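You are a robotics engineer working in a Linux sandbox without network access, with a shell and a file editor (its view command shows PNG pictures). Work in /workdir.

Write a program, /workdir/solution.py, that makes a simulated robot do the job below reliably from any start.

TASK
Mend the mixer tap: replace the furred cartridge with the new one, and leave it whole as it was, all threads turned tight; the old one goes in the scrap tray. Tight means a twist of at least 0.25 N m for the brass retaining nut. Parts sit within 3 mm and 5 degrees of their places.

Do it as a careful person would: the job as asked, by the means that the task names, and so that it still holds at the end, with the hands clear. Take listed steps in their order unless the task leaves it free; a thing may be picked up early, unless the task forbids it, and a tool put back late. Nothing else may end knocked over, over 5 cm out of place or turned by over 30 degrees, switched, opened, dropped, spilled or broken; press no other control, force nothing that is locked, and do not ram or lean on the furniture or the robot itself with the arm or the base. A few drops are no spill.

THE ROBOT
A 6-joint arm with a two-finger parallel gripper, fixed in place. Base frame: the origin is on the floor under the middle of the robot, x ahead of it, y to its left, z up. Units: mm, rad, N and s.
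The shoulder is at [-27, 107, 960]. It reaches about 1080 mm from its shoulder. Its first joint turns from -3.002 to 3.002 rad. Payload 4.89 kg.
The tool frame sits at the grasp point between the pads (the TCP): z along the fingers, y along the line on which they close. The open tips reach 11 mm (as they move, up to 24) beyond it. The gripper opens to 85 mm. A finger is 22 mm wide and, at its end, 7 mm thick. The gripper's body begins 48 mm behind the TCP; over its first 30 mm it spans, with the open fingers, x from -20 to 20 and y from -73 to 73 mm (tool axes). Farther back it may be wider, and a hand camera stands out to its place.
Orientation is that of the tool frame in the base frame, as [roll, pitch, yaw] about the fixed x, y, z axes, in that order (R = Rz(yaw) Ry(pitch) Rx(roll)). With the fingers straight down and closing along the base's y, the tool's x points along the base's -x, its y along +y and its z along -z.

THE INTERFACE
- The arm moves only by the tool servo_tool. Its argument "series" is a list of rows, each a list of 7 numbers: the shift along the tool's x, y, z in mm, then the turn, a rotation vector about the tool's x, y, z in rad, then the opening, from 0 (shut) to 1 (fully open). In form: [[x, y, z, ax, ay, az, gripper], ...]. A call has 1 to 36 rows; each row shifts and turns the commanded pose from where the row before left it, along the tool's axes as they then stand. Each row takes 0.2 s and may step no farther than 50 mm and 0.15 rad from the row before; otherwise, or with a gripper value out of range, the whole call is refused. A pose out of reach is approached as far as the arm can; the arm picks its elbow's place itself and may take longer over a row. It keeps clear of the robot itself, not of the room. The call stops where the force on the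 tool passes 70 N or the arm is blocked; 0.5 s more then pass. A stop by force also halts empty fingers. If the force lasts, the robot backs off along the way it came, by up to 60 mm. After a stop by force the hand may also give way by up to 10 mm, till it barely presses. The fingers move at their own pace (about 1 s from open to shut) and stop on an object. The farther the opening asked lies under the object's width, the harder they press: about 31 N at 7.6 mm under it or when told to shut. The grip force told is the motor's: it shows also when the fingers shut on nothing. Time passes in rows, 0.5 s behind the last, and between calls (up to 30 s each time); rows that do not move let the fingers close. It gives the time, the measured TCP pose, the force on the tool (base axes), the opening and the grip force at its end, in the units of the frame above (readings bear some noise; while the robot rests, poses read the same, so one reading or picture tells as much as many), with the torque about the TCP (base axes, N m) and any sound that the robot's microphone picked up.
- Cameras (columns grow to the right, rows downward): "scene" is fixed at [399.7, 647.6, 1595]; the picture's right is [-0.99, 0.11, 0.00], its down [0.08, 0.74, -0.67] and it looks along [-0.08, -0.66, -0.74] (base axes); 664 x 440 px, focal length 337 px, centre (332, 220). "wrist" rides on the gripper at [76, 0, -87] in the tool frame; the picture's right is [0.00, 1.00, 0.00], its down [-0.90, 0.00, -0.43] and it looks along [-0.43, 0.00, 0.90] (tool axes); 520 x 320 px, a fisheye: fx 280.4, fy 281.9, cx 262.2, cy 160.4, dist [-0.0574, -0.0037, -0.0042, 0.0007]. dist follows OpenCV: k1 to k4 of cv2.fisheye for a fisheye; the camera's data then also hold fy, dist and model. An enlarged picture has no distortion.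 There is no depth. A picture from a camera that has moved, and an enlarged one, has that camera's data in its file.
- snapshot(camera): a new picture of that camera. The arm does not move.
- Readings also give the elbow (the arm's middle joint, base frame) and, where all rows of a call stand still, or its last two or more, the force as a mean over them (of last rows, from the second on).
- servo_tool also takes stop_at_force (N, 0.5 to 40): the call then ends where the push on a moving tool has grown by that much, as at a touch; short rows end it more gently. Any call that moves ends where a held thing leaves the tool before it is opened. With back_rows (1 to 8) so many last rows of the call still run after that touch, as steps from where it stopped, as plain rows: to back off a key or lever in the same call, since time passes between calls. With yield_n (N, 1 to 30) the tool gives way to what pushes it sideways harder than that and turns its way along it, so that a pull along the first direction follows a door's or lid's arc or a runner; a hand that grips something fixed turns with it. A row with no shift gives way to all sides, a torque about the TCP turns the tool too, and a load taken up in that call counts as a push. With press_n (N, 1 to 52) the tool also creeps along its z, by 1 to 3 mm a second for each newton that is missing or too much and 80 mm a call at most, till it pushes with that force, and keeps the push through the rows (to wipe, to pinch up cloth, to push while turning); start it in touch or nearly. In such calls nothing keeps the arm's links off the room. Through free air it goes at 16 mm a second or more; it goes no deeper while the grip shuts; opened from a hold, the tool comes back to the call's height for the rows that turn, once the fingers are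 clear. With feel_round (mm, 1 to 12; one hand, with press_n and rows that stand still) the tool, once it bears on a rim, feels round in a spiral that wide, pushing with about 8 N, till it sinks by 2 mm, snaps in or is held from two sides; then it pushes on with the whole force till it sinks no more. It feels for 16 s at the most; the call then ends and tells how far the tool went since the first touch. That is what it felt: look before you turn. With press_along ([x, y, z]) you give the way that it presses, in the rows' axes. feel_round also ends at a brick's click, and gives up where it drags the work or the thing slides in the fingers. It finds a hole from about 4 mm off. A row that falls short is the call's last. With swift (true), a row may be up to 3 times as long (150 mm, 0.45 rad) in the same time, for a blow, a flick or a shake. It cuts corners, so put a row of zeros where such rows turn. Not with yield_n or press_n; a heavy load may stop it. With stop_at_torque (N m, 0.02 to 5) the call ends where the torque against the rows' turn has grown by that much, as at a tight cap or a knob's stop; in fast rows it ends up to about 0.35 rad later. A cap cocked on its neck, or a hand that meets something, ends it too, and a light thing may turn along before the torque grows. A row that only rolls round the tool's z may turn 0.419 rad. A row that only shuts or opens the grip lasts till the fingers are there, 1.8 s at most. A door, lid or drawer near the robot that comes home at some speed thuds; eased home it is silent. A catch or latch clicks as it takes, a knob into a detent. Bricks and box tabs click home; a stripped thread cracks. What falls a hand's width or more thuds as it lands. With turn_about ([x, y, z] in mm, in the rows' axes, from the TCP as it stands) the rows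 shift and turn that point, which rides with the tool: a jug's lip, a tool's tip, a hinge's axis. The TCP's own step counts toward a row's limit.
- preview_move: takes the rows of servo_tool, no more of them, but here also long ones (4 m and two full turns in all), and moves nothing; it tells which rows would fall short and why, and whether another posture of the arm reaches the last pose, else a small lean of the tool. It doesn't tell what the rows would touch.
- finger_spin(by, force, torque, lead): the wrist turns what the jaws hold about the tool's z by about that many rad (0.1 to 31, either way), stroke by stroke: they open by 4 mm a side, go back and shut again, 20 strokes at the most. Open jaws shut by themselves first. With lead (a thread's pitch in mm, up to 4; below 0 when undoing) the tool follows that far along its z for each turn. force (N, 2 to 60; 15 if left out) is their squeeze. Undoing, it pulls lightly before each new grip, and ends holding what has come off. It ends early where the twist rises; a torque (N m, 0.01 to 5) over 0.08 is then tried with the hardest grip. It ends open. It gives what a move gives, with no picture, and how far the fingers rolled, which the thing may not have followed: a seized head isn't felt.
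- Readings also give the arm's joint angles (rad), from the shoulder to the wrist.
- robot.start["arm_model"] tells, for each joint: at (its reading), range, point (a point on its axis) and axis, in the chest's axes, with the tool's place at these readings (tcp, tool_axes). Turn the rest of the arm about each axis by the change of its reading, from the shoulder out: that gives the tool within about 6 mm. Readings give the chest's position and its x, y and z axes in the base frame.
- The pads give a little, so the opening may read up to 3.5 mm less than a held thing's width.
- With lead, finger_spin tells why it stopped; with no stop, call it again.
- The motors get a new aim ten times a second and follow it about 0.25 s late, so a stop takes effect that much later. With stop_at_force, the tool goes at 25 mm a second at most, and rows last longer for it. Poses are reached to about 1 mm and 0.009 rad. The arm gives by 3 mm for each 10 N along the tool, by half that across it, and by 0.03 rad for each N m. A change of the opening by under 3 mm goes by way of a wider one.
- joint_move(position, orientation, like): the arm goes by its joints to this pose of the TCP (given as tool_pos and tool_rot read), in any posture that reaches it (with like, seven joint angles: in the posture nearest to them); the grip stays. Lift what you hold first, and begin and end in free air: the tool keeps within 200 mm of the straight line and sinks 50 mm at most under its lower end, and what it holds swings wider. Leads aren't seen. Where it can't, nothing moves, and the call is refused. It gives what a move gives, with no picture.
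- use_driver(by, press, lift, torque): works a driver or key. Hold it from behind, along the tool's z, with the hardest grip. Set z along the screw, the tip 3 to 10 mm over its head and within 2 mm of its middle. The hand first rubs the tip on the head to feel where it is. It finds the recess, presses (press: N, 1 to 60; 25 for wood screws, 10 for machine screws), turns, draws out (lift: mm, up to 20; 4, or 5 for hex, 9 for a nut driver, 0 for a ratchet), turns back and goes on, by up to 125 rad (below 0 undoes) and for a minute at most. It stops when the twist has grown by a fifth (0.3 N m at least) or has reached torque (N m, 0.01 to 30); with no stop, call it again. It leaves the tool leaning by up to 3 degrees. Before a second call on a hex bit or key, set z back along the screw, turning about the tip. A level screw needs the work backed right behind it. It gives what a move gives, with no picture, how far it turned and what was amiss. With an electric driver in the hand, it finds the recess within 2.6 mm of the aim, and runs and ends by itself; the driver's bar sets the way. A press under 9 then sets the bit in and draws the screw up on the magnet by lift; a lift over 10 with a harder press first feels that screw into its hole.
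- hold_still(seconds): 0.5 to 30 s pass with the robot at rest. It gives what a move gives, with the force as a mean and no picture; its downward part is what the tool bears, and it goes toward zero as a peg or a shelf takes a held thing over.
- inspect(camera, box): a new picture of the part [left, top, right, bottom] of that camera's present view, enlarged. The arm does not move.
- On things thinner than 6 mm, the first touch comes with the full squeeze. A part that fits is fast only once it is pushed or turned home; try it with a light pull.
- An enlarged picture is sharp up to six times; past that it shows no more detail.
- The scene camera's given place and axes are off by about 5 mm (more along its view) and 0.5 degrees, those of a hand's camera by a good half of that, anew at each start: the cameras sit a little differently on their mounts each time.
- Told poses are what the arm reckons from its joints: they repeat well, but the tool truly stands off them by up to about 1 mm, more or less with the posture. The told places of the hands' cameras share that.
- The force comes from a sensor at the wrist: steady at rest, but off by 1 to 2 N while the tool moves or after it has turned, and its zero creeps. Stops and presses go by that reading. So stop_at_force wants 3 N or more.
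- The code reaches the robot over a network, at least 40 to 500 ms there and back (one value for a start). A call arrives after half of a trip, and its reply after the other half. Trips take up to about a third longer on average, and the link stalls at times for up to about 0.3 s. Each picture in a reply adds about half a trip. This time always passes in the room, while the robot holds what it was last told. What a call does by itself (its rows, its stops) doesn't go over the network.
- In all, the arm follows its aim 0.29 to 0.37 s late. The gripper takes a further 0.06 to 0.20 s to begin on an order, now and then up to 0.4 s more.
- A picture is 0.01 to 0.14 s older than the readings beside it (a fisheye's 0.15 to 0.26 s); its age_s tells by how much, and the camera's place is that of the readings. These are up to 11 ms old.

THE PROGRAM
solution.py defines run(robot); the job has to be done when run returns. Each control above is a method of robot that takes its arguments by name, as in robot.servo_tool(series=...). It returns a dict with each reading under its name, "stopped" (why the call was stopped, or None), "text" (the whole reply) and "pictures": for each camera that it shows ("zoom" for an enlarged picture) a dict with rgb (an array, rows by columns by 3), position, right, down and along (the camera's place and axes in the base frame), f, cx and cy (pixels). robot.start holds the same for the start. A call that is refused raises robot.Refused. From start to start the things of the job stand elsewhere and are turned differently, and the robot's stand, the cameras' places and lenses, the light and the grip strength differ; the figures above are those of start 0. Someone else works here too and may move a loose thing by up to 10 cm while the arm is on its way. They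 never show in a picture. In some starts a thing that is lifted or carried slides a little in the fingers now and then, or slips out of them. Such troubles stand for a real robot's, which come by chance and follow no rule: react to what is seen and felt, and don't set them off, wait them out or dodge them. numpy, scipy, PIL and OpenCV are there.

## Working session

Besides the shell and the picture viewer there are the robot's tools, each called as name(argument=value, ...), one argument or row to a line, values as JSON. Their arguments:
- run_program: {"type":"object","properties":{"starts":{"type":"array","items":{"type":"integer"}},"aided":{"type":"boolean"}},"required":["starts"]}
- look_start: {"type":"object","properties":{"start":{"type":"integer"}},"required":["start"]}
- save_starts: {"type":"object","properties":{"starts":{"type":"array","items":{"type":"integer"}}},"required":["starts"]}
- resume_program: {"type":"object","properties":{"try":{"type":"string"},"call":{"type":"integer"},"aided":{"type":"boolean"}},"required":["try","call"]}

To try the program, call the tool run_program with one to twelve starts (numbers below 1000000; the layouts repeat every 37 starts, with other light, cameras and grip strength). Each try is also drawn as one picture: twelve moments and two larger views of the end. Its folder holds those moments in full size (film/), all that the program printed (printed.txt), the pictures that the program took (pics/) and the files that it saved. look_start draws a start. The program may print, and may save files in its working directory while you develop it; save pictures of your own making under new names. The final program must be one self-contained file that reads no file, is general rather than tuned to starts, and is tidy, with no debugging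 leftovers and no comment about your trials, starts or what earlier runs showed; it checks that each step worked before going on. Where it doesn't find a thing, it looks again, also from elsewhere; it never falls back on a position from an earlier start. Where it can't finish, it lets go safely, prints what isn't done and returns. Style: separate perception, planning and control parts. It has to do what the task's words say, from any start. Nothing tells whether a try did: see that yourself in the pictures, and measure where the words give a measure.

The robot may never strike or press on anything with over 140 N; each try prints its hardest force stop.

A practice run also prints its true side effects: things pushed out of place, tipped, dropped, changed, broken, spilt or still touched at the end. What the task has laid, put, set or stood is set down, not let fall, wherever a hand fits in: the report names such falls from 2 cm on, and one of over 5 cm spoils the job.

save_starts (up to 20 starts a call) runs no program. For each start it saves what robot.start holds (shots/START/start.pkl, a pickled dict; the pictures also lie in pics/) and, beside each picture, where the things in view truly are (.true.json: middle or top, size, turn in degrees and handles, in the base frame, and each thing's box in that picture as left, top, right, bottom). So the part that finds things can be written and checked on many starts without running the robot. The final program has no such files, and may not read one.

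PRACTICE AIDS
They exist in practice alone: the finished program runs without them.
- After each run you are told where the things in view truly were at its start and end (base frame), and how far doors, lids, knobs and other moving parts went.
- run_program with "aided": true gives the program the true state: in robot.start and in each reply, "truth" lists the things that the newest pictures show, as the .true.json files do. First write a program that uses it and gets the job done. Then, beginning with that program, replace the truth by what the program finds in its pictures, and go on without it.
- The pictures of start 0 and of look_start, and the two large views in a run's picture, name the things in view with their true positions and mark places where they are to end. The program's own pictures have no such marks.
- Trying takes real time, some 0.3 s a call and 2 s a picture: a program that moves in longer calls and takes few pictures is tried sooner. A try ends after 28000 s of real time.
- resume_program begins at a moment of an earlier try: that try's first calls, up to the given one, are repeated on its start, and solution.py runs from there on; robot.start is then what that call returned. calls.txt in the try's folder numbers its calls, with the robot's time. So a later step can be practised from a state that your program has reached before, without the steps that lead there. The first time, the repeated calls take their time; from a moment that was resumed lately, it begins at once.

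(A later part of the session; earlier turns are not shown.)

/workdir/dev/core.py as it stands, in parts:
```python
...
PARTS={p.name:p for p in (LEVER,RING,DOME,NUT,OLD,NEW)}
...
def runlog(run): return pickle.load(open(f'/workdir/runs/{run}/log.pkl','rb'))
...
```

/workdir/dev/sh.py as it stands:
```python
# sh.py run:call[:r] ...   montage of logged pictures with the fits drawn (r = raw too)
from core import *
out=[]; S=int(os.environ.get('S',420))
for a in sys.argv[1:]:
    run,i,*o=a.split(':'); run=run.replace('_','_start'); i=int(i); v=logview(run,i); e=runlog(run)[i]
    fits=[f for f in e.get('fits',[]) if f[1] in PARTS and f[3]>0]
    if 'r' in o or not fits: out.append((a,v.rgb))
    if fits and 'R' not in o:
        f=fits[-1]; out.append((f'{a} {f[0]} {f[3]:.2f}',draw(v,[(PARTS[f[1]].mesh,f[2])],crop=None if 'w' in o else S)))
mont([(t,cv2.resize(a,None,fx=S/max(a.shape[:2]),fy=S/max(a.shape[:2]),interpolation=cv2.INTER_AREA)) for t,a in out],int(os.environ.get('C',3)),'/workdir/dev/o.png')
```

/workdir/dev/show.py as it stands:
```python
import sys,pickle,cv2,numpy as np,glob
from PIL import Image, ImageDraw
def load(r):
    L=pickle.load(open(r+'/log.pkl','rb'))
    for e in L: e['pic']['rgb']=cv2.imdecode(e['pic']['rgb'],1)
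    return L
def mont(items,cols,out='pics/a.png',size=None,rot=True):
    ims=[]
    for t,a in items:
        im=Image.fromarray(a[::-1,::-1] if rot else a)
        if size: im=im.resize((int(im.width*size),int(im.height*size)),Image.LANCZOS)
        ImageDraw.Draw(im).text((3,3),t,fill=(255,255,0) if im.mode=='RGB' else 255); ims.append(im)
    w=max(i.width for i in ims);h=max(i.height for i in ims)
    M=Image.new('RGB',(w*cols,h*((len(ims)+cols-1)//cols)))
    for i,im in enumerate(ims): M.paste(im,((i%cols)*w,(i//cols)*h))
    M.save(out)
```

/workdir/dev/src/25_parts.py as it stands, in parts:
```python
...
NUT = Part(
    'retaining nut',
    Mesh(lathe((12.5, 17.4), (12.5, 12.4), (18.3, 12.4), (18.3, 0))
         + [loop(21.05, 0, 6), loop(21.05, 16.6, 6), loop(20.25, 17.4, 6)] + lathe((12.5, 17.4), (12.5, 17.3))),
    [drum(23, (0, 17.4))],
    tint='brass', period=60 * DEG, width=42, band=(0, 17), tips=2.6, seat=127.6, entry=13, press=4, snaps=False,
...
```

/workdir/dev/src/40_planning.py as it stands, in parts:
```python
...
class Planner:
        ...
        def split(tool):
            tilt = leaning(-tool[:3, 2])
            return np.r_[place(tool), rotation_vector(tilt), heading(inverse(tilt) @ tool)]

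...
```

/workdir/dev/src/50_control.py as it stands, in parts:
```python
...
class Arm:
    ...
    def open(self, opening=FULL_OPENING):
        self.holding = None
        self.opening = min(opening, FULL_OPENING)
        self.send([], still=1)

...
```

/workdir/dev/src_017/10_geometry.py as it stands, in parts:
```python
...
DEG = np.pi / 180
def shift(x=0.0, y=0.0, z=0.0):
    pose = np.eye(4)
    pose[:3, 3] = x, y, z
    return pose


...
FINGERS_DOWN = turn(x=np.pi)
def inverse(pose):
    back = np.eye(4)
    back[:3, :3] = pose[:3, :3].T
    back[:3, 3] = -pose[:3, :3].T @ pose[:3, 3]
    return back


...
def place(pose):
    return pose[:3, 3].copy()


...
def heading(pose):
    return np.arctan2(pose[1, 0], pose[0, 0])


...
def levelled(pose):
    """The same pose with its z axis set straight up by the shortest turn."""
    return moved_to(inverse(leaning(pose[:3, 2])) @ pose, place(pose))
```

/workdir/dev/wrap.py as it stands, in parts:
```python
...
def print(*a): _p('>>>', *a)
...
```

```bash
cd /workdir/dev; python ed.py solve_mount find_dots fit_held fit_tap fit_on_tap convincing well_seated; cat wrap.py; cat core.py
```

```text
def solve_mount(sightings, lever):
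    """From views of the lever's dots: how the hand camera sits on its mount, the lever's pose, and the misfits."""
    def poses(x):
        return shift(*x[:3]) @ turn(*x[3:6] / 1000), lever @ shift(*x[6:9]) @ turn(z=x[9] / 100)

    def misfits(x):
        mount, pose = poses(x)
        dots = apply(pose, list(LEVER_DOTS.values()))
        for view, _ in sightings:
            view.mount = mount
        return np.array([(view.project(dots) - pixels) / view.pixels_per_mm(dots[0]) for view, pixels in sightings])

    usual = np.array([3, 3, 3, 6, 6, 6, 30, 30, 30, 5])
    x = least_squares(lambda x: np.r_[misfits(x).ravel() / 0.2, x / usual], np.zeros(10), loss='soft_l1').x
    return *poses(x), length(misfits(x)).max(1)

def find_dots(view, lever, reach):
    """The pixels of the lever's red and blue dots, sought within `reach` mm of where they are expected."""
    cell = 0.2
    steps = np.arange(-20, 21) * cell
    radius = np.hypot(*np.meshgrid(steps, steps))
    dot, rim = radius < 2, (radius > 2.9) & (radius < 4)
    grids, plans, scores = [], [], []
    for tint, spot in LEVER_DOTS.items():
        grids.append(plan_grid(lever @ shift(*spot), (-reach - 4, reach + 4), (-reach - 4, reach + 4), cell))
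        plans.append(tint_strength(sample(view.log, view.project(grids[-1])), tint))
        scores.append(cv2.filter2D(plans[-1], -1, dot / dot.sum() - rim / rim.sum())[20:-20, 20:-20])
    _, score, _, (column, row) = cv2.minMaxLoc(np.minimum(*scores))
    if score < 0.12:
        return None
    window = np.s_[row:row + 41, column:column + 41]
    middles = []
    for grid, plan in zip(grids, plans):
        halfway = (np.median(plan[window][dot]) + np.median(plan[window][rim])) / 2
        middles.append(grid[window][(plan[window] > halfway) & (radius < 3.4)].mean(0))
    return view.project(middles)

def fit_held(view, part, tool, in_hand):
    """A part between the fingers, which may have slid or swung there."""
    grip = tool @ shift(z=fingertips(part.width) - 5)
    guesses = [grip @ shift(z=slide) @ turn(y=swing * DEG) @ inverse(grip) @ pose
               for pose in spun(tool @ in_hand, part.period)[:5]
               for swing in (0, 7, -7, 15, -15) for slide in (0, 4, -4)]
    fits = search([view], part.mesh, guesses, 10, IN_FINGERS, tool)
    fit = steadied(view, part, best_of(view, part, fits, ()), tool @ in_hand)
    angle = heading(inverse(fit.pose) @ tool @ in_hand)
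    if abs(angle) < 4 * DEG:
        fit.pose = fit.pose @ turn(z=angle / 2)
    return fit

def fit_tap(views, mesh, pose, reach, turns=(0,), heights=(0,), slack=SLIDING, screens=()):
    guesses = [pose @ shift(z=z) @ turn(z=angle * DEG) for angle in turns for z in heights]
    return search(views, mesh, guesses, reach, slack, screens=screens, keep=2)[0]

def fit_on_tap(view, part, seat, screens):
    """A part that sits on its seat or is stuck above it."""
    guesses = [pose @ shift(z=above) for pose in spun(seat, part.period)[:8]
               for above in np.arange(0, part.entry + 4, 3)]
    fits = search([view], part.mesh, guesses, 2, SEATED, screens=screens)
    return steadied(view, part, best_of(view, part, fits, screens), seat)

def convincing(part, fit):
    """The ring's teeth blur its outline, so less is asked of it."""
    return fit.quality > (0.7 if part is RING else 1) * GOOD_FIT

def well_seated(part, pose):
    """Whether a part with this pose in the tap's frame is in its place."""
    twist = 0 if part in (DOME, NUT) else abs(wrap(heading(pose), part.period))
    return length(place(pose) - part.seat * UP) < 2.4 and lean(pose) < 3.5 * DEG and twist < 3.5 * DEG



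# ---------------- development tracing (not part of the final program)
import pickle as _pk, time as _tm, traceback as _tb
np.set_printoptions(precision=1, suppress=True, linewidth=200)
_LOG = []; _OUT = []; _J = [None]; _LASTT = {}
def _p(*a): _OUT.append(' '.join(str(x) for x in a))
_print = print
def print(*a): _p('>>>', *a)
def _ps(T):
    if T is None: return 'None'
    w = _J[0].world
    L = inverse(w.board) @ T if w.board is not None else T
    return f'{place(T)} b{place(L)} h{heading(L)/DEG:.1f} l{lean(T)/DEG:.1f}'
def _fmt(v):
    if isinstance(v, Part): return v.name
    if isinstance(v, Fit): return f'Fit({_ps(v.pose)} q={v.quality:.2f}/{v.weakest:.2f} seen={v.seen:.0f})'
    if isinstance(v, Grasp): return f'Grasp({place(v.in_part)} z{v.in_part[:3,2].round(2).tolist()} y{v.in_part[:3,1].round(2).tolist()} {v.opening:.0f})'
    if isinstance(v, np.ndarray): return _ps(v) if v.shape == (4, 4) and length(place(v)) > 400 else (f'{place(v)} r{rotation_vector(v)/DEG}' if v.shape == (4, 4) else str(v.ravel()[:8]))
    if isinstance(v, tuple): return '(' + ', '.join(map(_fmt, v)) + ')'
    if isinstance(v, float): return f'{v:.2f}'
    if v is None or isinstance(v, (bool, int, str, np.bool_)): return str(v)
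    return '.'
def _trace(owner, name):
    f = owner[name] if isinstance(owner, dict) else getattr(owner, name)
    def g(*a, **k):
        t = _tm.process_time(); r = f(*a, **k)
        _p(f'  * {name}', *[x.name for x in a if isinstance(x, Part)], '->', _fmt(r), f'{_tm.process_time()-t:.1f}s')
        if isinstance(r, Fit) and _LOG: _LOG[-1].setdefault('fits', []).append((name, ([x.name for x in a if isinstance(x, Part)] + ['tap'])[0], r.pose, r.quality))
        return r
    owner.__setitem__(name, g) if isinstance(owner, dict) else setattr(owner, name, g)
for _n in 'find_board find_leaflet find_tray solve_mount fit_standing fit_anyhow fit_held fit_on_tap fit_tap fit_roughly'.split():
    if _n in globals(): _trace(globals(), _n)
for _c, _ns in ((Planner, 'fitting_grasp regrasp tray_pose'), (Lookout, 'check_tap examine'), (Handler, 'touch_board')):
    for _n in _ns.split(): _trace(_c, _n)
class _Proxy:
    def __init__(s, robot): s._r = robot; s.start = robot.start; s.Refused = robot.Refused; s._log('start', {}, robot.start)
    def _log(s, name, kw, d):
        e = dict(d); e['pictures'] = {c: dict(p, rgb=cv2.imencode('.png', p['rgb'])[1]) for c, p in (d.get('pictures') or {}).items()}
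        w = _J[0].world if _J[0] else None
        st = None if w is None else dict(board=w.board, tap=w.tap, tray=w.tray, leaflet=w.leaflet, fitted={p.name: v for p, v in w.fitted.items()}, loose={p.name: v for p, v in w.loose.items()}, held=w.held and w.held.name, in_hand=w.in_hand, mount=_J[0].arm.mount, cast=_J[0].arm.cast, pose=_J[0].arm.pose, width=_J[0].arm.width, opening=_J[0].arm.opening)
        _LOG.append(dict(name=name, kw=kw, reply=e, state=st))
        who = '/'.join([f.name for f in _tb.extract_stack()[:-2] if f.name not in ('g', 'send', 'follow', 'move', '<lambda>')][-2:])
        if name == 'servo_tool':
            S = np.array(kw['series']); o = {k: v for k, v in kw.items() if k != 'series'}
            _p(f"[{len(_LOG)-1}] {who} n{len(S)} {o or ''} t={d['clock']} p={d['tool_pos']} F={d['ft_force']} Tz={d['torque'][2]} w={d['width']} j6={d['joint angles'][-1]}", d.get('heard') or '', (d['stopped'] or '')[:110], 'OUT OF REACH' if 'out of reach' in d['text'] else '')
        else: _p(f'[{len(_LOG)-1}] {who} {name}')
        for t in d.get('truth') or []:
            if 'centre' in t and name != 'servo_tool':
                k = (t['centre'], t['yaw'], t['tilt'])
                if _LASTT.get(t['name']) != k: _LASTT[t['name']] = k; _p('     TRUE', t['name'], *k, t['foot_top_z'])
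    def __getattr__(s, name):
        def call(**kw):
            d = getattr(s._r, name)(**kw); s._log(name, kw, d); return d
        return call
def _main(job): job.run()
def run(robot):
    try:
        _J[0] = Job(_Proxy(robot)); _main(_J[0])
    except BaseException: _p('>>> CRASH', _tb.format_exc())
    finally:
        _pk.dump(_LOG, open('log.pkl', 'wb')); open('trace.txt', 'w').write('\n'.join(_OUT) + '\n')
        for l in _OUT:
            if l.startswith('>>>') and not l.startswith('>>> Done') and not ('slipped' in l and 'SALT' in globals()): _print(l[4:][-900:])
        _print('calls', len(_LOG), 'cpu', round(_tm.process_time()))
import sys,glob,pickle,os
sys.path.insert(0,'/workdir/dev')
for _f in sorted(glob.glob('/workdir/dev/src/*.py')): exec(compile(open(_f).read(),_f,'exec'))
from show import load,mont
np.set_printoptions(precision=2,suppress=True,linewidth=190)
NM=dict(lever='tap lever',ring='heat limiter ring',dome='chrome dome cover',nut='brass retaining nut',old='furred cartridge',new='new cartridge')
def draw(view,items,img=None,crop=None):
    img=view.rgb.copy() if img is None else img
    allp=[]
    for mesh,pose,*sc in items:
        o=Outline(view,mesh,pose,sc[0] if sc else (),spacing=2.0); w=o.nearest_edges(pose,0.6)[1]
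        for p,q in zip(o.pixels(pose),w):
            cv2.circle(img,tuple(np.round(p*16).astype(int)),14,(0,255,0) if q>.4 else (255,0,255),-1,cv2.LINE_AA,4); allp.append(p)
    if crop and allp:
        allp=np.array(allp); c=(allp.min(0)+allp.max(0))/2; h=(allp.max(0)-allp.min(0)).max()/2+14; k=crop/2/h
        img=cv2.warpAffine(img,np.array([[k,0,crop/2-k*c[0]],[0,k,crop/2-k*c[1]]]),(crop,crop),flags=cv2.INTER_CUBIC)
    return img
def toolpose(e):
    T=np.eye(4); T[:3,:3]=e['R']; T[:3,3]=e['p']; return T
def tr(e,n):
    for t in e['truth']:
        if t['name']==NM.get(n,n) and 'centre' in t: return t

PARTS={p.name:p for p in (LEVER,RING,DOME,NUT,OLD,NEW)}
TRUE={'lever':'tap lever','limiter ring':'heat limiter ring','dome':'chrome dome cover','retaining nut':'brass retaining nut','furred cartridge':'furred cartridge','new cartridge':'new cartridge'}
@functools.lru_cache(2)
def runlog(run): return pickle.load(open(f'/workdir/runs/{run}/log.pkl','rb'))
def logview(run,i,cam=None):
    L=runlog(run); e=L[i]; st=e['state']; ps=e['reply']['pictures']
    p=dict(ps[cam or ('zoom' if 'zoom' in ps else 'wrist')]); p['rgb']=cv2.imdecode(p['rgb'],1)
    if st is None: return View(p)
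    hand=Mesh(*[block(*s) for s in hand_boxes(st['width']+1)])
    return View(p,st['mount'],[(hand,st['pose'])],st.get('cast',0.0))
def logworld(run,i):
    st=runlog(run)[i]['state']; w=World()
    w.board,w.tap,w.tray,w.leaflet=st['board'],st['tap'],st['tray'],st['leaflet']
    w.fitted={PARTS[k]:v for k,v in st['fitted'].items()}; w.loose={PARTS[k]:v for k,v in st['loose'].items()}
    w.held=PARTS.get(st['held']); w.in_hand=st['in_hand']; return w
def logplanner(run,i):
    s=runlog(run)[0]['reply']; return Planner(logworld(run,i),np.add(s['chest position'],s['arm_model']['point'][0]))
```

```bash
cd /workdir/dev; cat > ins.py <<'E'
import sys,glob,re,collections
for pre in sys.argv[1:]:
    for f in sorted(glob.glob(f'/workdir/runs/{pre}*/trace.txt')):
        cur=None; out=[]
        for l in open(f):
            m=re.match(r'\s+\* fit_held (.*?) ->',l)
            if m: cur=[m.group(1).split()[-1][:4],0]; out.append(cur)
            if 'insert/feel' in l and '4.5}' in l and cur: cur[1]+=1
        print(f.split('/')[-2],' '.join(f'{a}:{b}' for a,b in out if b!=1))
E
python ins.py 015 016 017 018 019 021 | awk 'NF>1'; grep -n "fit_tap\|solve_mount\|TRUE new\|TRUE mixer\|fit_on_tap\|Setback\|Done\|touch_board ->" ../runs/021_start33/trace.txt | cut -c1-170 | sed -n 1,90p
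```

```text
015_start19 cart:0 nut:0 dome:0 ring:0 leve:0
015_start4 cart:0 nut:0 dome:0 dome:0 dome:0 ring:0 leve:0
016_start1 cart:0 nut:0 nut:0 dome:0 ring:0 leve:0
016_start10 cart:0 nut:0 dome:0 ring:0 leve:0
016_start16 cart:0 nut:0 dome:0 ring:0 ring:0 ring:0 leve:0
016_start17 cart:0 nut:0 dome:0 ring:0 leve:0
016_start2 cart:0
016_start28 cart:0 nut:0 dome:0 ring:0 ring:0 ring:0 leve:0
016_start3 cart:0 nut:0 dome:0
016_start5 cart:0 cart:0 cart:0 cart:0 cart:0 cart:0
016_start6 cart:0 nut:0 dome:0 ring:0 leve:0
016_start7 cart:0 nut:0 dome:0 ring:0 leve:0
017_start0 cart:2
017_start12 cart:2
017_start13 cart:3
017_start18 cart:2
017_start2 cart:2 nut:9
017_start29 cart:2
017_start3 cart:2
017_start33 cart:2
017_start34 cart:2 nut:7 leve:2
017_start5 cart:2
017_start9 cart:2
018_start14 cart:2 nut:3
018_start15 cart:2
018_start20 cart:3 leve:2
018_start21 cart:2 nut:3
018_start22 cart:2 nut:3 leve:2
018_start23 cart:2
018_start25 cart:2
018_start27 cart:2 leve:2
018_start31 cart:2 leve:2
018_start32 cart:4
019_start0 cart:2
019_start1 cart:2
019_start13 cart:2 leve:2
019_start16 cart:2 nut:2 leve:4
019_start2 cart:3
019_start3 cart:2
019_start35 cart:2
019_start36 cart:2
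019_start5 cart:2 nut:3 leve:0 leve:0 leve:0 leve:0 leve:0
019_start6 cart:2
019_start7 cart:2 leve:2
019_start8 cart:2
021_start10 cart:2
021_start11 cart:2
021_start17 cart:2 nut:3
021_start18 cart:2 nut:3
021_start24 cart:2 leve:2
021_start28 cart:2
021_start33 cart:2 nut:15 nut:15 nut:3
021_start34 cart:2
021_start9 cart:2 nut:2 leve:2
2:     TRUE new cartridge [735.0, 219.0, 789.0] 106.0 0 [749.0, 829.0]
8:     TRUE mixer tap body [806.0, 375.0, 812.0] -90.0 0 [749.0, 875.0]
11:  * fit_tap -> Fit([830.9 377.5 749.3] b[830.9 377.5 749.3] h179.7 l0.1 q=0.59/0.59 seen=1847) 1.5s
12:>>> Done: find the tap.
25:  * solve_mount -> ([-0.  0.  0.] r[ 0. -0.  0.], [829.1 378.2 904.5] b[  1.9  -0.7 155.2] h0.1 l0.0, [0.]) 0.0s
28:  * solve_mount -> ([-0.  0.  0.] r[-0. -0. -0.], [829.7 378.4 903.8] b[  1.2  -0.8 154.4] h0.2 l0.0, [0. 0.]) 0.0s
31:     TRUE mixer tap leaflet [1104.0, 347.0, 873.0] -98.0 0 [740.0, 1005.0]
32:  * solve_mount -> ([-0.1 -0.1 -0. ] r[ 0.2  0.1 -0.1], [828.6 379.  903. ] b[  2.3  -1.5 153.6] h0.2 l0.0, [0. 0. 0.]) 0.0s
35:  * solve_mount -> ([-3.6 -0.1 -0.1] r[ 0.2  0.1 -0.1], [828.6 375.4 903. ] b[  2.3   2.2 153.7] h0.3 l0.0, [0.  0.  0.1 0. ]) 0.1s
38:  * solve_mount -> ([-3.8 -0.2 -0.1] r[ 0.2  0.1 -0.1], [828.6 375.5 903.1] b[  2.4   2.1 153.7] h0.2 l0.0, [0.  0.  0.1 0.  0.1]) 0.0s
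41:  * solve_mount -> ([-3.7 -0.1 -0.1] r[ 0.2  0.1 -0.1], [828.6 375.4 903.1] b[  2.3   2.1 153.8] h0.2 l0.0, [0.  0.  0.1 0.1 0.1 0.1]) 0.1s
47:  * touch_board -> 748.10 0.2s
50:>>> Done: measure the workplace.
60:>>> Done: stand the new cartridge ready.
64:  * fit_tap -> Fit([827.8 375.5 748.2] b[ 0.8 -0.   0.1] h0.1 l0.1 q=0.84/0.77 seen=541) 0.2s
65:  * fit_on_tap lever -> Fit([828.3 375.3 901.2] b[  0.3   0.1 153.1] h0.1 l0.1 q=0.82/0.74 seen=492) 0.8s
86:>>> Done: take off the lever.
92:  * fit_tap -> Fit([827.7 375.6 748.3] b[ 0.9 -0.2  0.2] h-0.3 l0.2 q=0.73/0.67 seen=1133) 0.3s
93:  * fit_on_tap limiter ring -> Fit([828.  375.7 900.1] b[  0.6  -0.2 152. ] h-0.3 l1.2 q=0.69/0.67 seen=190) 0.4s
103:>>> Setback (take off the limiter ring): the part has slipped from the fingers.
115:  * fit_tap -> Fit([827.7 375.6 748.1] b[ 0.9 -0.1  0. ] h-0.4 l0.2 q=0.74/0.69 seen=1129) 0.3s
116:  * fit_on_tap limiter ring -> Fit([827.7 375.6 900. ] b[  0.9  -0.2 151.9] h0.1 l2.2 q=0.64/0.61 seen=188) 0.4s
127:>>> Setback (take off the limiter ring): the part has slipped from the fingers.
140:>>> Done: take off the limiter ring.
143:  * fit_tap -> Fit([828.  375.4 748.2] b[0.6 0.1 0.1] h-0.4 l0.2 q=0.71/0.70 seen=951) 0.3s
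144:  * fit_on_tap dome -> Fit([828.3 375.5 874.2] b[  0.3  -0.  126.1] h-0.4 l0.6 q=0.85/0.83 seen=413) 0.4s
167:>>> Done: take off the dome.
170:  * fit_tap -> Fit([827.5 375.8 748.1] b[ 1.1 -0.4  0. ] h-0.2 l0.2 q=0.75/0.74 seen=1006) 0.2s
171:  * fit_on_tap retaining nut -> Fit([827.9 375.6 875.7] b[  0.7  -0.2 127.6] h-0.0 l0.5 q=0.89/0.85 seen=360) 0.5s
226:>>> Done: take off the retaining nut.
230:  * fit_tap -> Fit([826.7 375.2 747.9] b[ 1.9  0.3 -0.2] h-0.0 l0.2 q=0.76/0.76 seen=1095) 0.2s
231:  * fit_on_tap furred cartridge -> Fit([827.3 375.2 846.2] b[ 1.3  0.3 98.1] h1.0 l0.1 q=0.77/0.75 seen=369) 0.9s
257:>>> Done: put the furred cartridge in the scrap tray.
269:>>> Setback (fit the new cartridge): the part has slipped from the fingers.
275:     TRUE new cartridge [734.0, 219.0, 789.0] 106.0 0 [749.0, 829.0]
284:  * fit_tap -> Fit([827.6 375.6 748.6] b[ 1.  -0.2  0.5] h0.0 l0.1 q=0.78/0.76 seen=1080) 0.2s
296:>>> Setback (fit the new cartridge): the part has slipped from the fingers.
302:     TRUE new cartridge [728.0, 232.0, 789.0] 103.0 0 [749.0, 829.0]
311:  * fit_tap -> Fit([826.9 375.4 748. ] b[ 1.7  0.1 -0.1] h-0.2 l0.1 q=0.79/0.78 seen=1097) 0.2s
325:     TRUE new cartridge [829.0, 375.0, 934.0] 89.0 0 [894.0, 974.0]
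337:     TRUE new cartridge [830.0, 375.0, 887.0] 89.0 0 [847.0, 927.0]
338:  * fit_tap -> Fit([826.8 375.3 748. ] b[ 1.8  0.2 -0.1] h-0.2 l0.2 q=0.77/0.76 seen=1099) 0.2s
339:  * fit_on_tap new cartridge -> Fit([827.4 375.  846.2] b[ 1.2  0.4 98.1] h-0.3 l0.2 q=0.82/0.81 seen=371) 1.0s
341:>>> Done: fit the new cartridge.
425:>>> Setback (fit the retaining nut): the retaining nut does not find its way in.
435:     TRUE new cartridge [828.0, 375.0, 887.0] 92.0 0 [847.0, 927.0]
438:     TRUE mixer tap body [804.0, 375.0, 812.0] -90.0 0 [749.0, 875.0]
448:  * fit_tap -> Fit([825.3 375.9 748.1] b[ 3.3 -0.4  0. ] h-0.2 l0.2 q=0.76/0.75 seen=1029) 0.2s
464:>>> Setback (fit the retaining nut): the part has slipped from the fingers.
479:  * fit_tap -> Fit([825.8 375.5 748.6] b[ 2.8 -0.   0.5] h-0.2 l0.2 q=0.74/0.72 seen=993) 0.2s
568:>>> Setback (fit the retaining nut): the retaining nut does not find its way in.
586:     TRUE new cartridge [827.0, 375.0, 887.0] 91.0 0 [847.0, 927.0]
589:     TRUE mixer tap body [803.0, 374.0, 812.0] -90.0 0 [749.0, 875.0]
596:  * fit_tap -> Fit([824.5 375.  747.9] b[ 4.1  0.5 -0.2] h0.2 l0.2 q=0.76/0.75 seen=1016) 0.2s
635:  * fit_tap -> Fit([824.5 375.3 748.1] b[4.1 0.2 0. ] h0.3 l0.3 q=0.74/0.73 seen=1000) 0.2s
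636:  * fit_on_tap retaining nut -> Fit([824.9 375.2 880.4] b[  3.7   0.2 132.3] h14.4 l0.8 q=0.88/0.83 seen=384) 0.6s
695:     TRUE new cartridge [826.0, 375.0, 887.0] 90.0 0 [847.0, 927.0]
701:     TRUE mixer tap body [802.0, 374.0, 812.0] -90.0 0 [749.0, 875.0]
704:  * fit_tap -> Fit([823.2 374.7 747.9] b[ 5.4  0.7 -0.2] h0.1 l0.2 q=0.74/0.71 seen=1021) 0.3s
705:  * fit_on_tap retaining nut -> Fit([823.6 374.6 875.7] b[  5.    0.8 127.6] h2.1 l0.8 q=0.88/0.83 seen=363) 0.7s
707:>>> Done: fit the retaining nut.
736:  * fit_tap -> Fit([823.8 374.8 748. ] b[ 4.8  0.6 -0.1] h0.1 l0.2 q=0.73/0.71 seen=944) 0.2s
737:  * fit_on_tap dome -> Fit([824.1 374.9 874.1] b[  4.5   0.6 126. ] h0.1 l0.6 q=0.85/0.83 seen=416) 0.3s
739:>>> Done: fit the dome.
765:  * fit_tap -> Fit([823.5 374.8 748. ] b[ 5.1  0.7 -0.1] h0.0 l0.2 q=0.74/0.68 seen=1133) 0.4s
766:  * fit_on_tap limiter ring -> Fit([823.4 374.9 900. ] b[  5.2   0.5 151.9] h-0.1 l3.1 q=0.57/0.54 seen=189) 0.3s
768:>>> Done: fit the limiter ring.
797:  * fit_tap -> Fit([823.5 375.1 747.9] b[ 5.1  0.3 -0.2] h0.4 l0.2 q=0.82/0.74 seen=585) 0.3s
798:  * fit_on_tap lever -> Fit([824.  375.1 901.2] b[  4.6   0.4 153.1] h-0.4 l0.1 q=0.82/0.75 seen=508) 0.9s
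800:>>> Done: fit the lever.
805:>>> Done: see that the furred cartridge is still in the tray.
```

```bash
cd /workdir/dev; cat > ins2.py <<'E'
from core import *
import re
for run in sys.argv[1:]:
    L=runlog(run); print(run)
    idx=[int(re.match(r'\[(\d+)\]',l).group(1)) for l in open(f'/workdir/runs/{run}/trace.txt') if 'insert/feel' in l and '4.5}' in l]
    for i in idx:
        st=L[i]['state']
        if st['held']!='retaining nut': continue
        def P(j):
            r=L[j]['reply']; T=shift(*r['tool_pos']); T[:3,:3]=Rotation.from_euler('xyz',r['tool_rot']).as_matrix()
            return inverse(st['tap']@shift(z=NUT.seat))@T@st['in_hand']
        a,b=P(i-1),P(i); r=L[i]['reply']; R=st['tap'][:3,:3]
        print(i,place(a),'->',place(b),'tilt',b[:2,2]/DEG,'h',round(heading(b)/DEG,1),'F',np.array(r['ft_force'])@R,'T',np.array(r['torque'])@R,'cart',place(st['fitted']['new cartridge']))
E
OMP_NUM_THREADS=1 python ins2.py 021_start33 017_start2 017_start34 018_start14 018_start21 018_start22 | cut -c1-200
```

```text
021_start33
241 [-0.47 -0.04 16.75] -> [-0.62 -0.05  9.85] tilt [-0.08 -0.05] h 14.0 F [0.3 0.4 0.2] T [-0.02  0.05 -0.02] cart [ 0.  0. 98.]
245 [ 1.07  0.5  16.85] -> [-0.73  0.07 11.75] tilt [0.17 0.13] h 13.9 F [-2.9   0.29 -0.8 ] T [-0.04  0.11  0.02] cart [ 0.  0. 98.]
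250 [-0.38 -0.01 16.25] -> [-0.78 -0.02 10.05] tilt [0.06 0.11] h 14.0 F [0.6 0.7 0.5] T [-0.04  0.1   0.01] cart [ 0.  0. 98.]
255 [ 0.36 -0.63 16.25] -> [ 0.09 -0.37 10.05] tilt [-0.33  0.01] h 14.0 F [-2.    0.79  0.1 ] T [-0.04 -0.05  0.  ] cart [ 0.  0. 98.]
258 [ 1.16 -0.85 16.35] -> [ 0.46 -0.45 10.15] tilt [ 0.21 -0.03] h 14.0 F [-0.6  0.2  0.7] T [ 0.   -0.02 -0.01] cart [ 0.  0. 98.]
262 [-0.65 -0.89 16.95] -> [-0.01 -0.75 10.35] tilt [-0.31 -0.05] h 13.9 F [-1.1   0.39  0.3 ] T [ 0.02 -0.18  0.  ] cart [ 0.  0. 98.]
267 [-0.32  1.15 16.35] -> [-0.43 -0.03 12.05] tilt [0.17 0.13] h 14.0 F [ 0.2 -0.1 -0.5] T [-0.05  0.02  0.  ] cart [ 0.  0. 98.]
270 [ 0.63  1.42 16.35] -> [ 0.16  1.02 10.85] tilt [-0.04 -0.21] h 14.1 F [ 0.5 -0.4 -4.1] T [ 0.07  0.05 -0.  ] cart [ 0.  0. 98.]
273 [-0.95  0.27 16.85] -> [-0.46  0.82 11.15] tilt [ 0.02 -0.2 ] h 14.1 F [1.6  1.01 0.3 ] T [-0.02 -0.06  0.02] cart [ 0.  0. 98.]
276 [ 1.19  0.31 16.75] -> [ 0.98  0.58 11.15] tilt [-0.3 -0.1] h 13.5 F [-0.9 -0.  -0.4] T [ 0.08  0.   -0.  ] cart [ 0.  0. 98.]
281 [-1.18 -0.52 16.55] -> [-1.2  -0.33 11.15] tilt [0.12 0.12] h 14.2 F [ 0.9  0.5 -0.5] T [0.   0.   0.02] cart [ 0.  0. 98.]
286 [ 0.07 -2.06 16.95] -> [-0.32 -1.11 11.15] tilt [-0.29  0.32] h 14.2 F [-4.31  1.38  0.6 ] T [-0.07 -0.05 -0.01] cart [ 0.  0. 98.]
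291 [ 0.01  1.19 16.45] -> [-0.46 -0.01 12.05] tilt [ 0.24 -0.14] h 14.3 F [-1.28 -3.51 -0.4 ] T [0.04 0.03 0.01] cart [ 0.  0. 98.]
296 [ 0.32  0.11 17.15] -> [-0.58  0.5  12.05] tilt [ 0.11 -0.12] h 11.1 F [ 1.3  -0.39 -0.6 ] T [-0.01  0.05  0.01] cart [ 0.  0. 98.]
301 [ 0.39 -0.73 16.55] -> [ 0.17 -0.38 12.15] tilt [-0.33 -0.01] h 17.0 F [-0.5  0.6 -0.3] T [-0.07 -0.03  0.  ] cart [ 0.  0. 98.]
355 [ 0.54  0.19 16.47] -> [0.19 0.28 9.67] tilt [0.11 0.03] h 74.1 F [ 0.6 -0.6  0.3] T [0.09 0.13 0.01] cart [ 0.  0. 98.]
359 [ 1.22 -0.11 16.67] -> [0.51 0.28 9.57] tilt [0.06 0.01] h 74.1 F [-0.8 -0.1  0.6] T [ 0.05 -0.01  0.01] cart [ 0.  0. 98.]
362 [-0.78 -0.22 16.47] -> [-0.29  0.08  9.87] tilt [0.06 0.01] h 74.1 F [1.79 1.01 0.9 ] T [-0.    0.01 -0.  ] cart [ 0.  0. 98.]
367 [ 0.13 -1.08 16.27] -> [ 0.08 -0.5  10.07] tilt [ 0.13 -0.04] h 74.2 F [-0.31  1.2   0.6 ] T [ 0.02 -0.01  0.03] cart [ 0.  0. 98.]
372 [ 0.78 -0.83 16.67] -> [ 0.32 -0.51 10.17] tilt [-0.18  0.01] h 73.7 F [0.1 0.3 0.2] T [0.07 0.09 0.01] cart [ 0.  0. 98.]
375 [-0.21 -1.3  16.67] -> [ 0.43 -0.68 10.17] tilt [ 0.02 -0.07] h 74.2 F [ 0.69  1.6  -3.1 ] T [0.03 0.   0.01] cart [ 0.  0. 98.]
379 [-0.33  0.75 16.67] -> [-0.02  0.11 10.37] tilt [ 0.13 -0.27] h 74.2 F [ 0.2 -0.7  0.3] T [0.01 0.01 0.03] cart [ 0.  0. 98.]
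384 [ 0.71  1.38 17.16] -> [-0.01  0.35 10.57] tilt [0.34 0.32] h 73.7 F [-0.4 -0.2  0.3] T [-0.06 -0.05  0.03] cart [ 0.  0. 98.]
388 [-1.01  0.95 16.67] -> [-0.6   0.91 10.47] tilt [ 0.07 -0.05] h 74.2 F [ 0.  -0.5  0.7] T [ 0.01 -0.03  0.01] cart [ 0.  0. 98.]
393 [ 1.7   0.74 16.87] -> [ 1.1   0.44 10.57] tilt [-0.15 -0.11] h 73.7 F [-0.7  0.2 -2. ] T [0.01 0.08 0.01] cart [ 0.  0. 98.]
398 [-1.04 -0.11 16.97] -> [-1.66 -0.35 10.47] tilt [0.22 0.05] h 73.7 F [ 0.8 -0.1 -0. ] T [0.08 0.02 0.01] cart [ 0.  0. 98.]
403 [ 0.3  -1.62 16.67] -> [-1.31 -1.08 12.37] tilt [ 0.14 -0.33] h 73.8 F [-3.    0.78 -0.7 ] T [0.05 0.15 0.01] cart [ 0.  0. 98.]
408 [-0.28  0.83 16.86] -> [-0.34  1.25 10.77] tilt [ 0.16 -0.15] h 74.3 F [-2.88 -2.82  0.5 ] T [ 0.04  0.01 -0.02] cart [ 0.  0. 98.]
413 [ 0.35  0.4  16.37] -> [-0.41  1.06 11.07] tilt [ 0.15 -0.16] h 71.1 F [-0.3  0.2  0.3] T [ 0.08 -0.03  0.01] cart [ 0.  0. 98.]
418 [ 0.22 -0.11 16.37] -> [-0.05  0.55 11.27] tilt [ 0.16 -0.14] h 76.8 F [-0.11  0.9  -0.1 ] T [ 0.06  0.03 -0.01] cart [ 0.  0. 98.]
456 [ 0.07 -0.54 16.28] -> [-0.33 -0.34 11.68] tilt [-0.03  0.13] h 74.2 F [ 0.1 -0.   0.7] T [0.   0.02 0.01] cart [ 0.  0. 98.]
460 [ 0.92  0.31 16.28] -> [ 1.02  0.51 11.68] tilt [0.07 0.21] h 74.2 F [0.5 0.2 1.3] T [-0.03  0.06  0.  ] cart [ 0.  0. 98.]
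465 [-1.59  0.05 16.28] -> [-0.93  0.2   3.98] tilt [-0.01  0.06] h 74.2 F [-0.2  0.9  0.6] T [ 0.05 -0.1  -0.  ] cart [ 0.  0. 98.]
017_start2
198 [ 0.25 -0.24 16.49] -> [-0.2   0.24 11.99] tilt [-0.09  0.18] h 14.1 F [ 1.  -0.2 -0.6] T [0.03 0.14 0.01] cart [ 0.  0. 98.]
202 [ 1.15  0.26 16.89] -> [ 1.05  0.16 12.49] tilt [0.03 0.15] h 14.1 F [ 0.3  0.1 -0.2] T [-0.02  0.04  0.  ] cart [ 0.  0. 98.]
207 [-1.25 -0.45 16.99] -> [-1.11 -0.23 12.69] tilt [-0.08  0.12] h 14.1 F [ 0.4 -0.2 -0. ] T [0.03 0.04 0.02] cart [ 0.  0. 98.]
211 [ 0.01 -1.08 16.09] -> [ 0.65 -0.94 12.49] tilt [0.03 0.15] h 14.1 F [-0.4 -0.5  0.5] T [ 0.05 -0.07  0.01] cart [ 0.  0. 98.]
216 [ 1.5  -0.22 16.89] -> [ 0.91 -0.2  12.2 ] tilt [ 0.35 -0.18] h 14.1 F [ 0.6 -0.1  1.3] T [-0.    0.08  0.01] cart [ 0.  0. 98.]
221 [-1.   -0.86 16.59] -> [-0.5  -1.23 12.49] tilt [-0.08  0.12] h 14.1 F [0.3 0.5 1.4] T [-0.07  0.05  0.01] cart [ 0.  0. 98.]
224 [ 0.19  0.97 16.39] -> [-0.3   0.85 12.59] tilt [0.14 0.18] h 14.0 F [-0.3  0.1  0.1] T [ 0.   -0.06  0.01] cart [ 0.  0. 98.]
228 [ 1.19  1.3  16.89] -> [ 1.    1.13 12.79] tilt [-0.11 -0.  ] h 14.0 F [ 0.8 -0.3  0.5] T [0.03 0.09 0.02] cart [ 0.  0. 98.]
231 [-1.21  0.47 16.09] -> [-1.09  0.42  4.79] tilt [-0.11 -0.  ] h 14.0 F [0.3 0.  0.5] T [-0.08  0.03  0.01] cart [ 0.  0. 98.]
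017_start34
199 [ 0.76  0.31 16.32] -> [-0.04  0.31 12.82] tilt [ 0.16 -0.16] h 14.1 F [-0.2 -0.1  0.9] T [ 0.04 -0.05  0.01] cart [ 0.  0. 98.]
204 [ 0.94  0.5  16.12] -> [ 0.34  0.6  12.82] tilt [ 0.22 -0.14] h 14.1 F [0.7 0.1 0.8] T [0.02 0.08 0.02] cart [ 0.  0. 98.]
209 [-0.54 -0.7  16.82] -> [-0.34 -0.6  12.92] tilt [ 0.16 -0.16] h 14.1 F [-0.1  0.6  0.8] T [-0.1  -0.04  0.01] cart [ 0.  0. 98.]
214 [-0.49 -0.58 16.01] -> [-0.34 -0.5  12.82] tilt [ 0.16 -0.16] h 14.1 F [ 0.1 -0.1  0.4] T [ 0.02  0.02 -0.01] cart [ 0.  0. 98.]
217 [ 1.04 -1.1  16.61] -> [ 1.33 -0.85 12.91] tilt [0.   0.22] h 14.1 F [-0.2 -0.4  1. ] T [ 0.04  0.01 -0.  ] cart [ 0.  0. 98.]
222 [-0.21 -0.59 16.12] -> [-0.81 -0.89 12.92] tilt [ 0.1  -0.17] h 14.1 F [-0.3  0.3  0.4] T [-0.04 -0.04 -0.01] cart [ 0.  0. 98.]
225 [-0.14  0.41 16.21] -> [-0.19  0.39  5.11] tilt [0.03 0.11] h 14.1 F [ 0.2 -1.   1.1] T [0.11 0.11 0.03] cart [ 0.  0. 98.]
018_start14
255 [ 0.19  0.26 16.54] -> [-0.29 -0.18 12.04] tilt [ 0.17 -0.03] h -166.1 F [-0.07 -0.07  0.8 ] T [0.04 0.01 0.02] cart [ 0.  0. 98.]
258 [ 0.89  0.55 16.94] -> [ 0.77  0.32 12.14] tilt [ 0.17 -0.03] h -166.1 F [0.28 0.28 1.3 ] T [-0.03  0.04  0.  ] cart [ 0.  0. 98.]
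261 [-0.94 -0.16 16.44] -> [-0.51  0.04  4.34] tilt [ 0.17 -0.03] h -166.1 F [-0.42  0.42 -0.3 ] T [-0.04  0.01  0.01] cart [ 0.  0. 98.]
018_start21
202 [ 0.18 -0.35 16.27] -> [ 0.18 -0.65 11.87] tilt [-0.03  0.09] h 13.7 F [ 0.6  -0.11  0.1 ] T [ 0.    0.08 -0.02] cart [ 0.  0. 98.]
207 [ 1.26  0.33 16.17] -> [ 0.86  0.74 12.07] tilt [0.02 0.11] h 14.2 F [ 0.3 -0.3  1.1] T [0.07 0.03 0.  ] cart [ 0.  0. 98.]
212 [-1.45 -0.44 16.17] -> [-0.45 -0.15  4.07] tilt [0.02 0.11] h 13.8 F [1.01 1.29 0.2 ] T [-0.02  0.05  0.03] cart [ 0.  0. 98.]
018_start22
191 [ 0.35  0.01 16.79] -> [-0.1   0.2  12.29] tilt [-0.08 -0.12] h -46.0 F [0.71 0.14 0.5 ] T [-0.01  0.09 -0.  ] cart [ 0.  0. 98.]
194 [ 0.96 -0.02 16.09] -> [ 0.82 -0.25 12.49] tilt [ 0.08 -0.08] h -46.0 F [ 0.49 -0.07  0.6 ] T [ 0.05  0.08 -0.  ] cart [ 0.  0. 98.]
199 [-0.39  0.3  16.69] -> [ 0.16 -0.08  4.59] tilt [-0.19  0.33] h -46.5 F [-0.14 -0.28  0.8 ] T [ 0.08 -0.05 -0.01] cart [ 0.  0. 98.]
```

```bash
cd /workdir/dev; grep -n "feel_round" -r src_015 src_017 e*.py | head; grep -n "def push_on" -A32 src_015/50_control.py; S=450 C=3 python sh.py 021_33:236 021_33:350 021_33:453
```

```text
src_015/50_control.py:270:        for options in ({}, {'wiggle': 4 * DEG}, {'feel_round': 2}):
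259:    def push_on(self, part, seat):
260-        """Lower the held part onto its seat and press it home."""
261-        arm = self.arm
262-        home = self.planner.fitting_pose(part, self.world.in_hand, seat)
263-        mouth = shift(z=part.entry + 3) @ home
264-        if arm.feel(mouth):
265-            raise Setback(f'the {part.name} met something over the tap')
266-        arm.settle(mouth)
267-        arm.sounds = ''
268-        arm.feel(shift(z=-3) @ home, step=2)
269-        allowed = 1.2 + (THREAD_PITCH * THREAD_TURNS if part is NUT else 0)
270-        for options in ({}, {'wiggle': 4 * DEG}, {'feel_round': 2}):
271-            arm.press(part.press, **options)
272-            if arm.pose[2, 3] < home[2, 3] + allowed:
273-                return
274-        raise Setback(f'the {part.name} does not go home')
275-
276-    def screw_on(self, pose):
277-        """Run the nut, which lies on the start of its thread in this pose, down to its seat, and tighten it."""
278-        arm, grasp = self.arm, usual_grasp(NUT)
279-        pose = self.stroke_start(pose, grasp, 1)
280-        first = pose @ grasp.in_part
281-        self.handler.close_on(pose, grasp)
282-        free_run, turned = THREAD_TURNS * 2 * np.pi - 25 * DEG, 0.0
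283-        for _ in range(9):
284-            arm.advance(1.2)
285-            end = turned + self.STROKE
286-            while turned < end - 0.01:
287-                brisk = turned < free_run - 0.01
288-                angle = min(end - turned, min(free_run - turned, self.STROKE / 2) if brisk else 1.0)
289-                if self.turn_nut(angle, *((0.15, 0.3) if brisk else (0.03, 0.18))):
290-                    return self.tighten(grasp)
291-                turned += angle
```

View /workdir/dev/o.png

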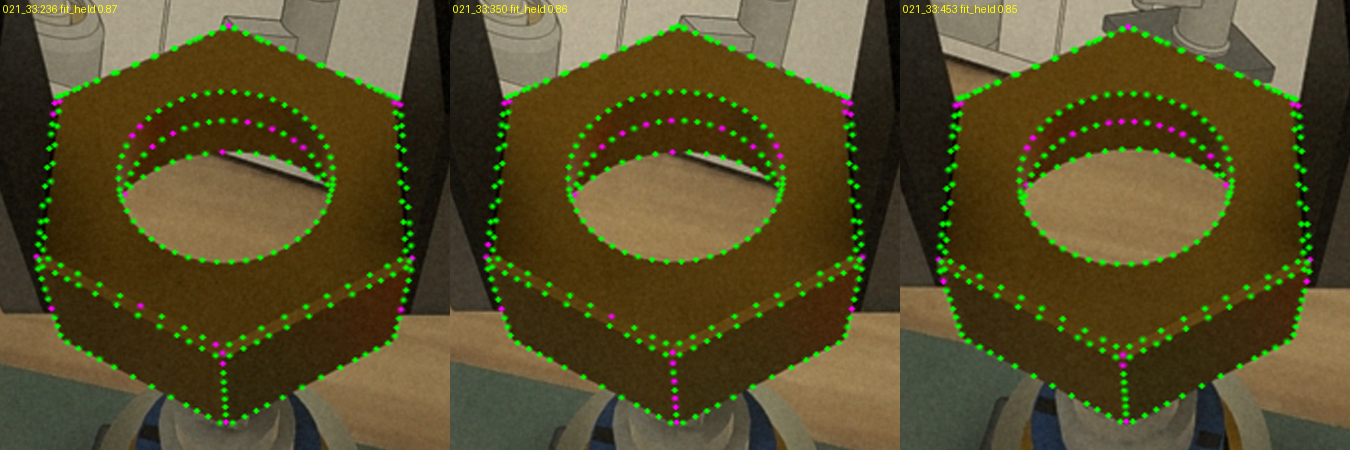

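```bash
cd /workdir/dev; cat > ins3.py <<'E'
from core import *
import re,collections
D=collections.defaultdict(list); B=collections.defaultdict(list)
for pre in sys.argv[1:]:
  for d in sorted(glob.glob(f'/workdir/runs/{pre}*')):
    run=d.split('/')[-1]; L=runlog(run)
    lines=open(d+'/trace.txt').read().split('\n')
    for l in lines:
        if 'push_on/press' in l:
            i=int(re.match(r'\[(\d+)\]',l).group(1)); st=L[i]['state']; part=PARTS[st['held']]
            r=L[i]['reply']; T=shift(*r['tool_pos']); T[:3,:3]=Rotation.from_euler('xyz',r['tool_rot']).as_matrix()
            b=inverse(st['tap']@shift(z=part.seat))@T@st['in_hand']; F=np.array(r['ft_force'])@st['tap'][:3,:3]
            D[part.name].append([*place(b),*F[:2],heading(inverse(st['tap'])@T@FINGERS_DOWN)/DEG])
    for e in L:
        f={n:(p,T,q) for n,p,T,q in e.get('fits',[])}
        if 'fit_tap' in f and 'fit_on_tap' in f and f['fit_on_tap'][2]>0.5:
            b=inverse(levelled(f['fit_tap'][1]@shift(z=126)))@f['fit_on_tap'][1]; B[f['fit_on_tap'][0]].append(place(b)[:2])
for k,v in D.items(): v=np.array(v); print(k,len(v),'median',np.median(v,0),'sd',v.std(0))
for k,v in B.items(): v=np.array(v); print('seen',k,len(v),'median',np.median(v,0),'sd',v.std(0))
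E
OMP_NUM_THREADS=1 python ins3.py 017 018 019 021; sed -n 238,244p ../runs/021_start33/calls.txt | cut -c1-150
cat > ../solution.py <<'E'
import numpy as np
def run(robot):
    g=27/85
    def show(t,r): print(t,r['tool_pos'],r['ft_force'],r['torque'],r['stopped'],r.get('heard'))
    show('start',robot.start)
    rolls=np.diff(np.radians(4)*np.sin(np.linspace(0,2*np.pi,25)))
    show('press4',robot.servo_tool(series=[[0]*6+[g]]*12,press_n=4))
    show('wig4',robot.servo_tool(series=[[0]*5+[float(r),g] for r in rolls]+[[0]*6+[g]]*4,press_n=4))
    show('wig7',robot.servo_tool(series=[[0]*5+[float(r),g] for r in rolls]+[[0]*6+[g]]*4,press_n=7))
    show('wig7 big',robot.servo_tool(series=[[0]*5+[float(r)*4,g] for r in rolls]+[[0]*6+[g]]*4,press_n=7))
    show('wig12 big',robot.servo_tool(series=[[0]*5+[float(r)*4,g] for r in rolls]+[[0]*6+[g]]*4,press_n=12))
    show('open',robot.servo_tool(series=[[0]*6+[.7]]*4))
    show('up',robot.servo_tool(series=[[0,0,-15,0,0,0,.7]]*4))
E
```

```text
new cartridge 42 median [-0.43 -0.09  0.12  1.32 -0.   -0.08] sd [ 0.36  0.27  0.3   0.59  0.71 19.78]
retaining nut 41 median [-0.16 -0.01  4.67  0.28 -0.   14.01] sd [0.38 0.29 0.33 0.77 0.88 0.21]
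dome 41 median [-0.4   0.04  0.02  2.75  0.71 -0.07] sd [ 0.31  0.37  0.46  1.9   1.6  19.75]
limiter ring 40 median [-0.25 -0.08  0.18  0.65  0.14 -0.04] sd [ 0.26  0.26  0.48  0.53  0.39 24.09]
lever 37 median [ 0.12 -0.05  0.4   3.31  0.85  0.07] sd [0.47 0.25 0.65 1.98 1.5  3.57]
seen lever 89 median [-0.07 -0.01] sd [0.24 0.13]
seen limiter ring 90 median [ 0.25 -0.  ] sd [0.28 0.28]
seen dome 96 median [-0.03  0.03] sd [0.14 0.11]
seen retaining nut 132 median [0.01 0.03] sd [0.09 0.12]
seen furred cartridge 52 median [-0.26 -0.01] sd [0.12 0.12]
seen new cartridge 43 median [-0.29 -0.1 ] sd [0.18 0.23]
238 466.4 s servo_tool
239 467.5 s servo_tool
240 468.7 s servo_tool
241 471.4 s servo_tool
242 472.7 s servo_tool
243 473.9 s servo_tool
244 475.0 s servo_tool
```

resume_program(
  try="021_start33",
  call=241,
  aided=true,
)

```text
start 33: the program ran to its end; ended at 504 s after 7 calls; force stops 0; side effects: none; picture: runs/022_start33/film.png
truly, at the start (base frame, mm): new cartridge middle [735.0, 219.0, 789.0], turned 106.0 degrees; chrome dome cover middle [830.0, 375.0, 888.0], turned -90.0 degrees; tap lever middle [804.0, 375.0, 923.0], turned -90.0 degrees; scrap tray top [845.0, 180.0, 753.0], turned -90.0 degrees
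truly, at the end (base frame, mm): new cartridge middle [829.0, 375.0, 887.0], turned 89.0 degrees; heat limiter ring middle [756.0, 575.0, 754.0], turned -90.0 degrees; brass retaining nut middle [829.0, 375.0, 890.0], turned -77.0 degrees; chrome dome cover middle [735.0, 143.0, 762.0], turned -130.0 degrees; tap lever middle [741.0, 495.0, 770.0], turned -90.0 degrees; furred cartridge middle [845.0, 179.0, 793.0], turned -91.0 degrees; scrap tray top [845.0, 180.0, 753.0], turned -90.0 degrees; mixer tap body middle [805.0, 375.0, 812.0], turned -90.0 degrees; tap repair work board middle [805.0, 375.0, 744.0], turned -90.0 degrees; scrap tray middle [845.0, 180.0, 764.0], turned -90.0 degrees; mixer tap leaflet middle [1104.0, 347.0, 873.0], turned -98.0 degrees
start [827.6, 375.5, 910.1] [-0.3, -0.4, 0.2] [0.02, -0.05, -0.02] stopped in row 10: the force on the tool changed by as much as was asked; the commanded pose now lies on the row's line, as far along as the tool got None
press4 [827.5, 375.5, 910.1] [1.8, -1.1, 3.7] [0.05, -0.04, 0.0] None None
wig4 [827.5, 375.5, 910.1] [0.4, 0.1, 2.9] [-0.05, 0.05, 0.04] None None
wig7 [827.4, 375.5, 910.0] [2.6, 0.4, 6.2] [-0.08, 0.04, 0.03] None None
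wig7 big [827.4, 375.5, 910.0] [-0.4, -0.1, 6.1] [-0.08, -0.02, 0.02] None None
wig12 big [827.5, 375.5, 910.0] [-2.1, -0.2, 12.5] [-0.2, -0.1, 0.02] None None
open [827.5, 375.5, 910.0] [-0.4, -0.1, -0.3] [0.01, -0.06, -0.02] None None
up [826.5, 375.7, 963.0] [-0.2, -0.3, -0.4] [0.04, -0.02, -0.01] None None
```

```bash
cd /workdir; cat > solution.py <<'E'
import numpy as np, cv2
def run(robot):
    g=27/85
    def show(t,r): print(t,r['tool_pos'],r['ft_force'],r['stopped'],[(t['name'],t['centre'],t['foot_top_z'],t['tilt']) for t in r.get('truth') or [] if 'centre' in t and ('nut' in t['name'] or 'new' in t['name'])])
    ims=[]
    def pic():
        r=robot.inspect(camera='wrist',box=[130,50,400,320]); show('pic',r); ims.append(cv2.resize(r['pictures']['zoom']['rgb'],(450,450))[::-1,::-1,::-1])
    pic()
    show('up',robot.servo_tool(series=[[0,0,-3,0,0,0,g]]*2+[[0]*6+[g]]*2))
    pic()
    show('up',robot.servo_tool(series=[[0,0,-3,0,0,0,g]]*5+[[0]*6+[g]]*2))
    pic()
    cv2.imwrite('o.png',np.hstack(ims))
E
```

```text
(no output)
```

resume_program(
  try="021_start33",
  call=241,
  aided=true,
)

```text
start 33: the program crashed; ended at 472 s after 1 calls; force stops 0; side effects: mixer nut is still touched; picture: runs/023_start33/film.png
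truly, at the start (base frame, mm): new cartridge middle [735.0, 219.0, 789.0], turned 106.0 degrees; chrome dome cover middle [830.0, 375.0, 888.0], turned -90.0 degrees; tap lever middle [804.0, 375.0, 923.0], turned -90.0 degrees; scrap tray top [845.0, 180.0, 753.0], turned -90.0 degrees
truly, at the end (base frame, mm): new cartridge middle [829.0, 375.0, 887.0], turned 89.0 degrees; heat limiter ring middle [756.0, 574.0, 754.0], turned -90.0 degrees; brass retaining nut middle [829.0, 375.0, 890.0], turned -76.0 degrees; chrome dome cover middle [735.0, 143.0, 762.0], turned -130.0 degrees; tap lever middle [741.0, 495.0, 770.0], turned -90.0 degrees; furred cartridge middle [845.0, 179.0, 793.0], turned -91.0 degrees; scrap tray top [845.0, 180.0, 753.0], turned -90.0 degrees; mixer tap body middle [805.0, 375.0, 812.0], turned -90.0 degrees; tap repair work board middle [805.0, 375.0, 744.0], turned -90.0 degrees; scrap tray middle [845.0, 180.0, 764.0], turned -90.0 degrees; mixer tap leaflet middle [1104.0, 347.0, 873.0], turned -98.0 degrees
Traceback (most recent call last):
  File "solution.py", line 8, in run
    pic()
    ~~~^^
  File "solution.py", line 7, in pic
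    r=robot.inspect(camera='wrist',box=[130,50,400,320]); show('pic',r); ims.append(cv2.resize(r['pictures']['zoom']['rgb'],(450,450))[::-1,::-1,::-1])
                                                          ~~~~^^^^^^^^^
  File "solution.py", line 4, in show
    def show(t,r): print(t,r['tool_pos'],r['ft_force'],r['stopped'],[(t['name'],t['centre'],t['foot_top_z'],t['tilt']) for t in r.get('truth') or [] if 'centre' in t and ('nut' in t['name'] or 'new' in t['name'])])
                           ~^^^^^^^^^^^^
KeyError: 'tool_pos'
```

View /workdir/runs/023_start33/o.png

```text
The path /workdir/runs/023_start33/o.png does not exist. Please provide a valid path.
```

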